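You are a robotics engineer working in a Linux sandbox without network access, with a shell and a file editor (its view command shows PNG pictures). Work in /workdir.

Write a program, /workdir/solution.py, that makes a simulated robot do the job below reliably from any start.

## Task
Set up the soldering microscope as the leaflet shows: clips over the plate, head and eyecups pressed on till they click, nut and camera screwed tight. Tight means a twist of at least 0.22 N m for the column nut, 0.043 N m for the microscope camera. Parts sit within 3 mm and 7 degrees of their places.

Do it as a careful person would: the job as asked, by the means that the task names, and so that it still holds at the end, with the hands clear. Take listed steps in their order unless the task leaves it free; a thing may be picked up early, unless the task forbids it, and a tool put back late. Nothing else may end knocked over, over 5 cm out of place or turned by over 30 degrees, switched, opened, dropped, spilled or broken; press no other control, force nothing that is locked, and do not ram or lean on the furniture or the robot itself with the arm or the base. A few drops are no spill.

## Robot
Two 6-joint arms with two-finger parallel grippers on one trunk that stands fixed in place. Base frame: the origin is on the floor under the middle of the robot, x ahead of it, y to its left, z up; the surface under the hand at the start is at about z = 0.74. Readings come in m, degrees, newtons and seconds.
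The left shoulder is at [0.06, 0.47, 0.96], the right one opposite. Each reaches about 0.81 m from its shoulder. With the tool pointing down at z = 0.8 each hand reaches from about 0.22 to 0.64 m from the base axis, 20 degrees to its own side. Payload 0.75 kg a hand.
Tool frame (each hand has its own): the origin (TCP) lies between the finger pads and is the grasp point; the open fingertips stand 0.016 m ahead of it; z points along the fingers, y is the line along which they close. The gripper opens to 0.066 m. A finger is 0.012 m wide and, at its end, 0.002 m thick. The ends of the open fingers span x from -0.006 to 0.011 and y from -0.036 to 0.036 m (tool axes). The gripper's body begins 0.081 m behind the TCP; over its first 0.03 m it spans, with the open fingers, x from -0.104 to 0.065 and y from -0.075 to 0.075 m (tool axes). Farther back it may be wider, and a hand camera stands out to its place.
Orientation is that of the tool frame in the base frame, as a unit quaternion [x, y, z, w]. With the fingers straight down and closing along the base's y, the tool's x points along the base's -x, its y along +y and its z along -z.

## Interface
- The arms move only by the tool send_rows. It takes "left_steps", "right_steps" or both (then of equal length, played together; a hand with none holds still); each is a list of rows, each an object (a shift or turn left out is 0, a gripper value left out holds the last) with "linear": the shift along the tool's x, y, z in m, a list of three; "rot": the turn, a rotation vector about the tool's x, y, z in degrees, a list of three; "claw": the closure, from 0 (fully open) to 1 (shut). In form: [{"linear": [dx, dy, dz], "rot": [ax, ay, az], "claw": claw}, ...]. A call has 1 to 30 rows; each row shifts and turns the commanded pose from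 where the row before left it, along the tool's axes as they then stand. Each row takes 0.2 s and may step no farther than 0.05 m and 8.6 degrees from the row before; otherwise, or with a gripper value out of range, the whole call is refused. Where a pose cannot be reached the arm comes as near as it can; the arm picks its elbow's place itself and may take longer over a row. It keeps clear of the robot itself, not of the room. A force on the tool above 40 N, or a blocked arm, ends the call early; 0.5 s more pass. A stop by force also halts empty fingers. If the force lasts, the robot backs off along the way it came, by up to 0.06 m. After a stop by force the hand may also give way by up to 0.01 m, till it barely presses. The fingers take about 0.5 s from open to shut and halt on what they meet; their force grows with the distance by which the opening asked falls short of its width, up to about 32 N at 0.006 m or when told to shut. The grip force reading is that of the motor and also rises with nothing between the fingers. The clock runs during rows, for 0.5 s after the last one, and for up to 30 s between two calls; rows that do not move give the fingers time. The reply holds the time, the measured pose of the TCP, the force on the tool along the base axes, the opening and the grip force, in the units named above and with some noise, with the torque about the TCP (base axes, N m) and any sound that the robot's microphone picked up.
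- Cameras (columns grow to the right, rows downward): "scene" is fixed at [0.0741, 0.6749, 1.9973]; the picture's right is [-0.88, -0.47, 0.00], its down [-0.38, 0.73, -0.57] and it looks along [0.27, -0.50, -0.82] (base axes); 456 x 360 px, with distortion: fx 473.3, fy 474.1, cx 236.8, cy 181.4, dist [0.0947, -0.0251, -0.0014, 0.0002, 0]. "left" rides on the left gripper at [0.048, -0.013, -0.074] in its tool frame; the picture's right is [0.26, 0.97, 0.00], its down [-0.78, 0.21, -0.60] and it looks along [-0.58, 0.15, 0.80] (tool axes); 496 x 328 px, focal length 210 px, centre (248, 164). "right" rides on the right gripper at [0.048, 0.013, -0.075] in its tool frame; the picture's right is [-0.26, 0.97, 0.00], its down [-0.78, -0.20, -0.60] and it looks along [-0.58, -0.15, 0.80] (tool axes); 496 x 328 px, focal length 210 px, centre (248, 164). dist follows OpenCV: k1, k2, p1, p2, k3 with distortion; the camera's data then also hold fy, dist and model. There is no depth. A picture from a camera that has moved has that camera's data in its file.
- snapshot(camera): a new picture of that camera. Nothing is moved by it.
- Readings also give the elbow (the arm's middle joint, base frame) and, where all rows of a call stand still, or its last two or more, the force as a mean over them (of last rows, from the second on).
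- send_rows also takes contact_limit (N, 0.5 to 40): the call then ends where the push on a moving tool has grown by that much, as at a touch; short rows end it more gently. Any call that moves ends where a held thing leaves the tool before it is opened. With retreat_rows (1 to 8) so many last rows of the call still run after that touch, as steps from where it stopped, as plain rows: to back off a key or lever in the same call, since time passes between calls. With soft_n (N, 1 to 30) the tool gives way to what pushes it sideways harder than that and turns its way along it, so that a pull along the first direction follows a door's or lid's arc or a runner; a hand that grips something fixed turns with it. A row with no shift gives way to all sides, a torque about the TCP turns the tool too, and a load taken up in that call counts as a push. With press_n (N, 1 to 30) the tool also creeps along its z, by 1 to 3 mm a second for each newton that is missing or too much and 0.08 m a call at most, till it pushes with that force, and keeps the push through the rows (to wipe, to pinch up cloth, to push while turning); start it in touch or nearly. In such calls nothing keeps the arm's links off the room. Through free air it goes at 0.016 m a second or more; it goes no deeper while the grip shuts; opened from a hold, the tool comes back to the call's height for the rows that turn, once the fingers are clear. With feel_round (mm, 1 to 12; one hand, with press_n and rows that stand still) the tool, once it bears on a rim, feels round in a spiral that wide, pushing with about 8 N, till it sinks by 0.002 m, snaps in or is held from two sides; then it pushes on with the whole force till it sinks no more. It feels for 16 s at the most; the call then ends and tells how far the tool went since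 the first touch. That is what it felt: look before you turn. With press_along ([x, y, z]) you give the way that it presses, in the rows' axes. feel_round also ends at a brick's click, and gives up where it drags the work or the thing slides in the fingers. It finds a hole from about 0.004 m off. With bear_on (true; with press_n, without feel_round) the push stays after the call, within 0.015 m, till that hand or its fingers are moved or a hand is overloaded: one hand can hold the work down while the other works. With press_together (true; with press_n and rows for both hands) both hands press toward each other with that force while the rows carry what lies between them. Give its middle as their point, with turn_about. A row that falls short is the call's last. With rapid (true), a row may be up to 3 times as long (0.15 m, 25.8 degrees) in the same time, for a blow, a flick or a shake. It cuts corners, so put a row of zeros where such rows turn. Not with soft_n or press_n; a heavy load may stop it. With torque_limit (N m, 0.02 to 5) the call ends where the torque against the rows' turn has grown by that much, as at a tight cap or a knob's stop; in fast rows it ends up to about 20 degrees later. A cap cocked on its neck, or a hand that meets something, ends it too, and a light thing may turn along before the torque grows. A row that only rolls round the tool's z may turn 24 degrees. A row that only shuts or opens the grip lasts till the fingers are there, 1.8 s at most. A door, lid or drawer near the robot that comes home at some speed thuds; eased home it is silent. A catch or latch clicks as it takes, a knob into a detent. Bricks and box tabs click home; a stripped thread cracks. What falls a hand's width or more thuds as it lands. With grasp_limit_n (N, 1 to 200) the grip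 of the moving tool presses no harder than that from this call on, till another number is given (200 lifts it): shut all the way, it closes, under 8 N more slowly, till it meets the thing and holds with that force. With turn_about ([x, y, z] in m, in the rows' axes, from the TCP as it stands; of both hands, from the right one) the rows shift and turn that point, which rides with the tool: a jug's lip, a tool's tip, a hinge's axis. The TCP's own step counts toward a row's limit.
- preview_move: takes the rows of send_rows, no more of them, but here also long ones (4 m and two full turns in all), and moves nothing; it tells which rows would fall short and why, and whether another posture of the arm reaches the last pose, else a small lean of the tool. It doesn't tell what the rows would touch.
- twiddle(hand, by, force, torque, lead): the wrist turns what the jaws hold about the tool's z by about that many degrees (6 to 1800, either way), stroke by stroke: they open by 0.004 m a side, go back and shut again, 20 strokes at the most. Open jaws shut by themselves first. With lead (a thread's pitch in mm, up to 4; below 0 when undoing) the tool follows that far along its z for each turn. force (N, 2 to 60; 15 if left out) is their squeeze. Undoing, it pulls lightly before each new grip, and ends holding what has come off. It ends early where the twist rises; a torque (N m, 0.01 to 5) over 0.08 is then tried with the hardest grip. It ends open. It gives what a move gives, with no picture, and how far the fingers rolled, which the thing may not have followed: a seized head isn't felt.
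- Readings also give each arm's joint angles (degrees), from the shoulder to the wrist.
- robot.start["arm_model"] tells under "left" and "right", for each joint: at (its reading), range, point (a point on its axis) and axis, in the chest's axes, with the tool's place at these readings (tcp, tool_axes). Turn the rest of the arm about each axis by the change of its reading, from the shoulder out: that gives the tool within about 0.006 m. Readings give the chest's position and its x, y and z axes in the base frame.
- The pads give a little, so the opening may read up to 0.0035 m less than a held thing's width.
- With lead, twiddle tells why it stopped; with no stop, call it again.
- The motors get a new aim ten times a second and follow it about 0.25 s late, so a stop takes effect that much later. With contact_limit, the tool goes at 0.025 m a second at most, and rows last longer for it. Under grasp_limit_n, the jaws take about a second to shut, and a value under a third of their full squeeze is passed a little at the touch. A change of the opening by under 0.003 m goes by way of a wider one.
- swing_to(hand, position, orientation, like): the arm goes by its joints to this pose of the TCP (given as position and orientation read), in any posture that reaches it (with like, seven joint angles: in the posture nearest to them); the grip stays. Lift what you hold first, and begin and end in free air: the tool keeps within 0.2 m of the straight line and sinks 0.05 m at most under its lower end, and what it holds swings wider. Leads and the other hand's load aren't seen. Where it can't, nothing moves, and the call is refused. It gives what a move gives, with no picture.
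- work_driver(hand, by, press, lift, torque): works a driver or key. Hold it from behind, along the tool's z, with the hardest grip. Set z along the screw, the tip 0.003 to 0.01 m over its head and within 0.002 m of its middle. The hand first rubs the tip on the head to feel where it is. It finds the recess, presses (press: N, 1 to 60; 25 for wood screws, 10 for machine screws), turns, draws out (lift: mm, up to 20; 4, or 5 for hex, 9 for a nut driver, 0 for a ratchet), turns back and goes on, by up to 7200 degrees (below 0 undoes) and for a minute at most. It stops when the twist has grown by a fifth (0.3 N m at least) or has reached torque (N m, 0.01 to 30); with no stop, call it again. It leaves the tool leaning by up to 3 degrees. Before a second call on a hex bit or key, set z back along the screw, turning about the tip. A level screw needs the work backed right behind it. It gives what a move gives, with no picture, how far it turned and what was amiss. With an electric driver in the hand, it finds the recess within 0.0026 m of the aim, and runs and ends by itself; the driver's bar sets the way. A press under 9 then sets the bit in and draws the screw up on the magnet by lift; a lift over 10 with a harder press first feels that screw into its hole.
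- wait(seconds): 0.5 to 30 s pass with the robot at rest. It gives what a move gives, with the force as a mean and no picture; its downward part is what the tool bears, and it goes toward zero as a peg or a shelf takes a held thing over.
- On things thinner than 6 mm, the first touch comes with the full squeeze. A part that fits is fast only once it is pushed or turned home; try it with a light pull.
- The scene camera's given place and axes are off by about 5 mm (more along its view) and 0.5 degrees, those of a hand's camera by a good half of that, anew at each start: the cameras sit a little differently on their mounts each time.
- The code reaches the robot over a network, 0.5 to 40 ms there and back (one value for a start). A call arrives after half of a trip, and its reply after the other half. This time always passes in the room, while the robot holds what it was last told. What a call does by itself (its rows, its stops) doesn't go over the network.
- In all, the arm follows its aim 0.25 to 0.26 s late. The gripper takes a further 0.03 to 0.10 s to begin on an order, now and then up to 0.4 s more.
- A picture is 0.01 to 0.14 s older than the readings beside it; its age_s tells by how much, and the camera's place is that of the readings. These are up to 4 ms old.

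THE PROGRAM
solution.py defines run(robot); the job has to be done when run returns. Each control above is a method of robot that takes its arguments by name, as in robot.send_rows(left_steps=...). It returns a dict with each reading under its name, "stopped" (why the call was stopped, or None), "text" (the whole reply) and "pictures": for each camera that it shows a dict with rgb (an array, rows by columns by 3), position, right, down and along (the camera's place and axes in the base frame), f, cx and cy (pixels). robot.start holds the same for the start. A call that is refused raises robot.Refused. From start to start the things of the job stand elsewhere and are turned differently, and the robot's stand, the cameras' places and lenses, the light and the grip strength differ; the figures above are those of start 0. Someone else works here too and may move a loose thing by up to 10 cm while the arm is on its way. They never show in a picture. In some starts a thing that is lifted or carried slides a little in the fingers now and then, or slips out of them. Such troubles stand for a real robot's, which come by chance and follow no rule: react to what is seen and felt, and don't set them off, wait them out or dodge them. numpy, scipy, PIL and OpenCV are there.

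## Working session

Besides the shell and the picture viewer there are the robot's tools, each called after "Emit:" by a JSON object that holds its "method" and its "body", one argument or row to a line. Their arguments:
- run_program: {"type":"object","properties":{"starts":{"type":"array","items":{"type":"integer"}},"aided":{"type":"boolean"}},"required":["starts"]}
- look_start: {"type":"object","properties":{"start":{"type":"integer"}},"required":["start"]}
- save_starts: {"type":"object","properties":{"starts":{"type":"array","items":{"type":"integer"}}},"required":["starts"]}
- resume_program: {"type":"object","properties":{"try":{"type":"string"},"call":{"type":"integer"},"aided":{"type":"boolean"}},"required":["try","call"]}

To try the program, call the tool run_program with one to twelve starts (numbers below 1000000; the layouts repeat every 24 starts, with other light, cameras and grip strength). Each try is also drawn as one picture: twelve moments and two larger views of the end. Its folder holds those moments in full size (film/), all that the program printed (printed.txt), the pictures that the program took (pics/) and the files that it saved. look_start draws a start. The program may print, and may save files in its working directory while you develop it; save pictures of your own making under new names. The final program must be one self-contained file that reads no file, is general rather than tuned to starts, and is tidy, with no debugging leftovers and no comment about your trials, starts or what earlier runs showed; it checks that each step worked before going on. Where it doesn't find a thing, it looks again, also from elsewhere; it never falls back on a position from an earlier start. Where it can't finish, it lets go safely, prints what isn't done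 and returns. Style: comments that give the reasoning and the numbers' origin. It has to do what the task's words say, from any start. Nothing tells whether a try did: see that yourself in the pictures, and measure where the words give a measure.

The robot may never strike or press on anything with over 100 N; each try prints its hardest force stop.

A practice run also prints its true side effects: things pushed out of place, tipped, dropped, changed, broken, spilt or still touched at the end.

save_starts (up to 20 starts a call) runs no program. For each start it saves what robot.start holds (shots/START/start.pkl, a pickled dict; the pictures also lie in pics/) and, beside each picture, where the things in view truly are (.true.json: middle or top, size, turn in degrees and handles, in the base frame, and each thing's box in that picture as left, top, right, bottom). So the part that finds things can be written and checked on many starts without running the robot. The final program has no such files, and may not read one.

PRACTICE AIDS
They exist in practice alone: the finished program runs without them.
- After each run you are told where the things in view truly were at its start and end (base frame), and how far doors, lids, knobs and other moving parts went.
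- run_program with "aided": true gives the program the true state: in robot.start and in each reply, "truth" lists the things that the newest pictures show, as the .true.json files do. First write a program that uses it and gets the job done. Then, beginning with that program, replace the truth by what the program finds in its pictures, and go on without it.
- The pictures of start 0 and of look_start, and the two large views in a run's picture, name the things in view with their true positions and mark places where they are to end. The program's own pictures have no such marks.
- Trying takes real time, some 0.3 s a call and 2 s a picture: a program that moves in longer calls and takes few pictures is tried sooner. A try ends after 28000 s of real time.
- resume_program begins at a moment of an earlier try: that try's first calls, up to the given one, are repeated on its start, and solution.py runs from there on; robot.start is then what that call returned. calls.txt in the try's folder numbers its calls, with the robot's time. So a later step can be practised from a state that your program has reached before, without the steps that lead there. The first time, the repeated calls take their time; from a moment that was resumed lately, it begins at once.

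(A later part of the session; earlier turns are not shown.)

View /workdir/v/b.jpg

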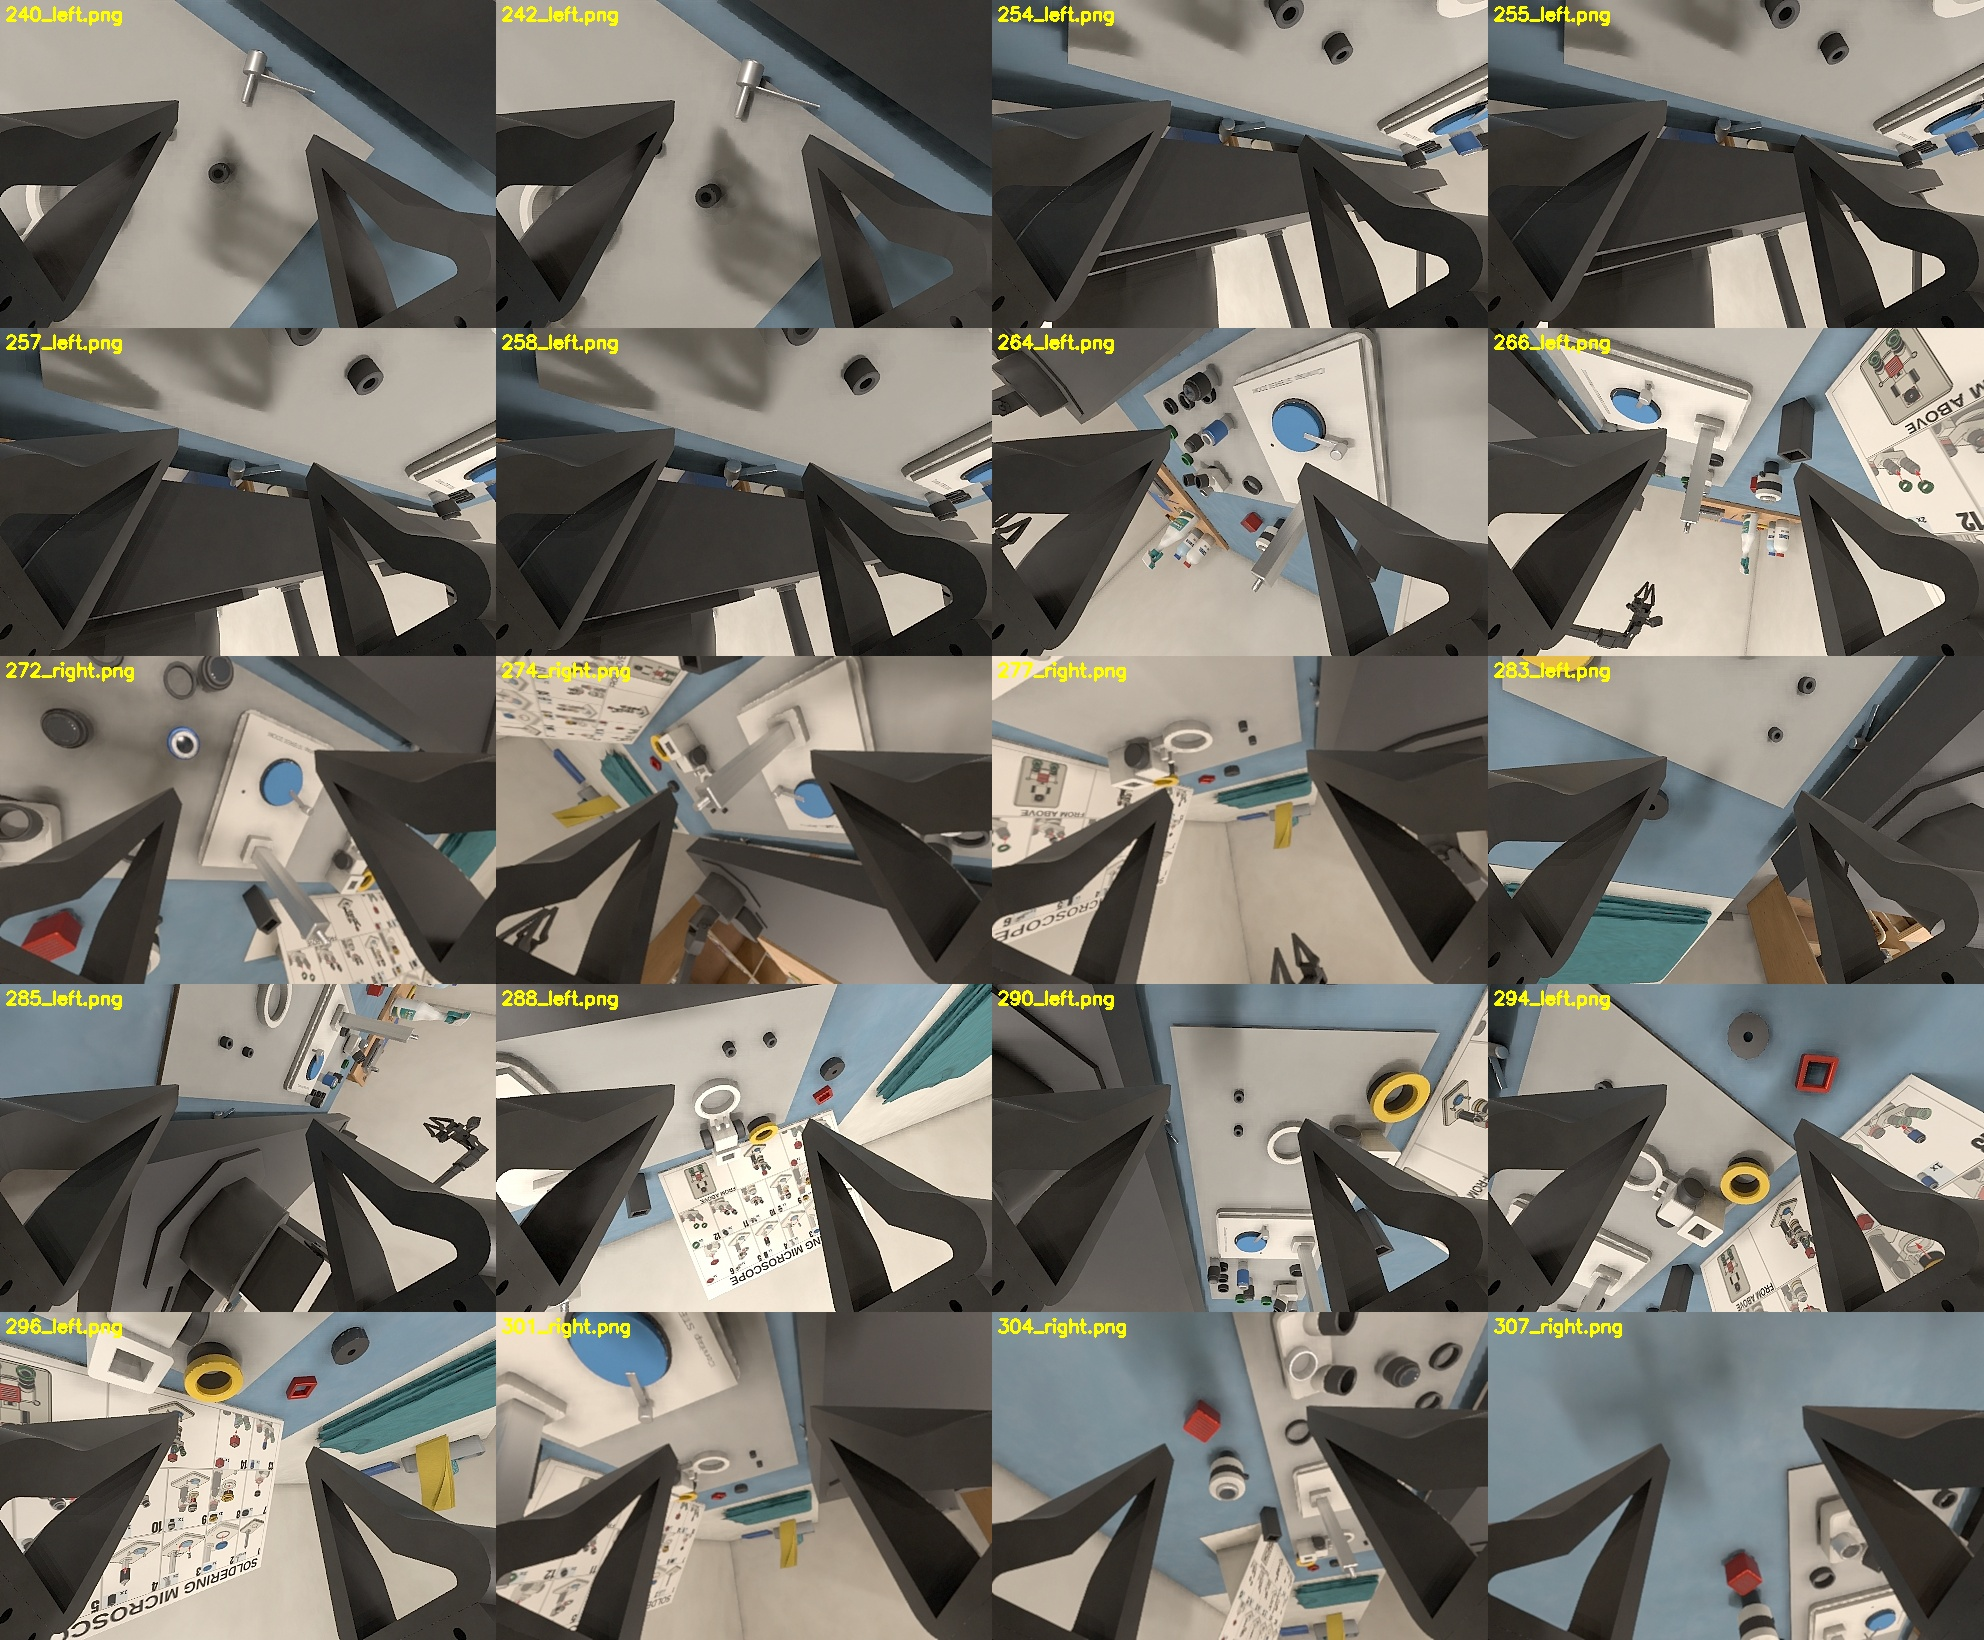

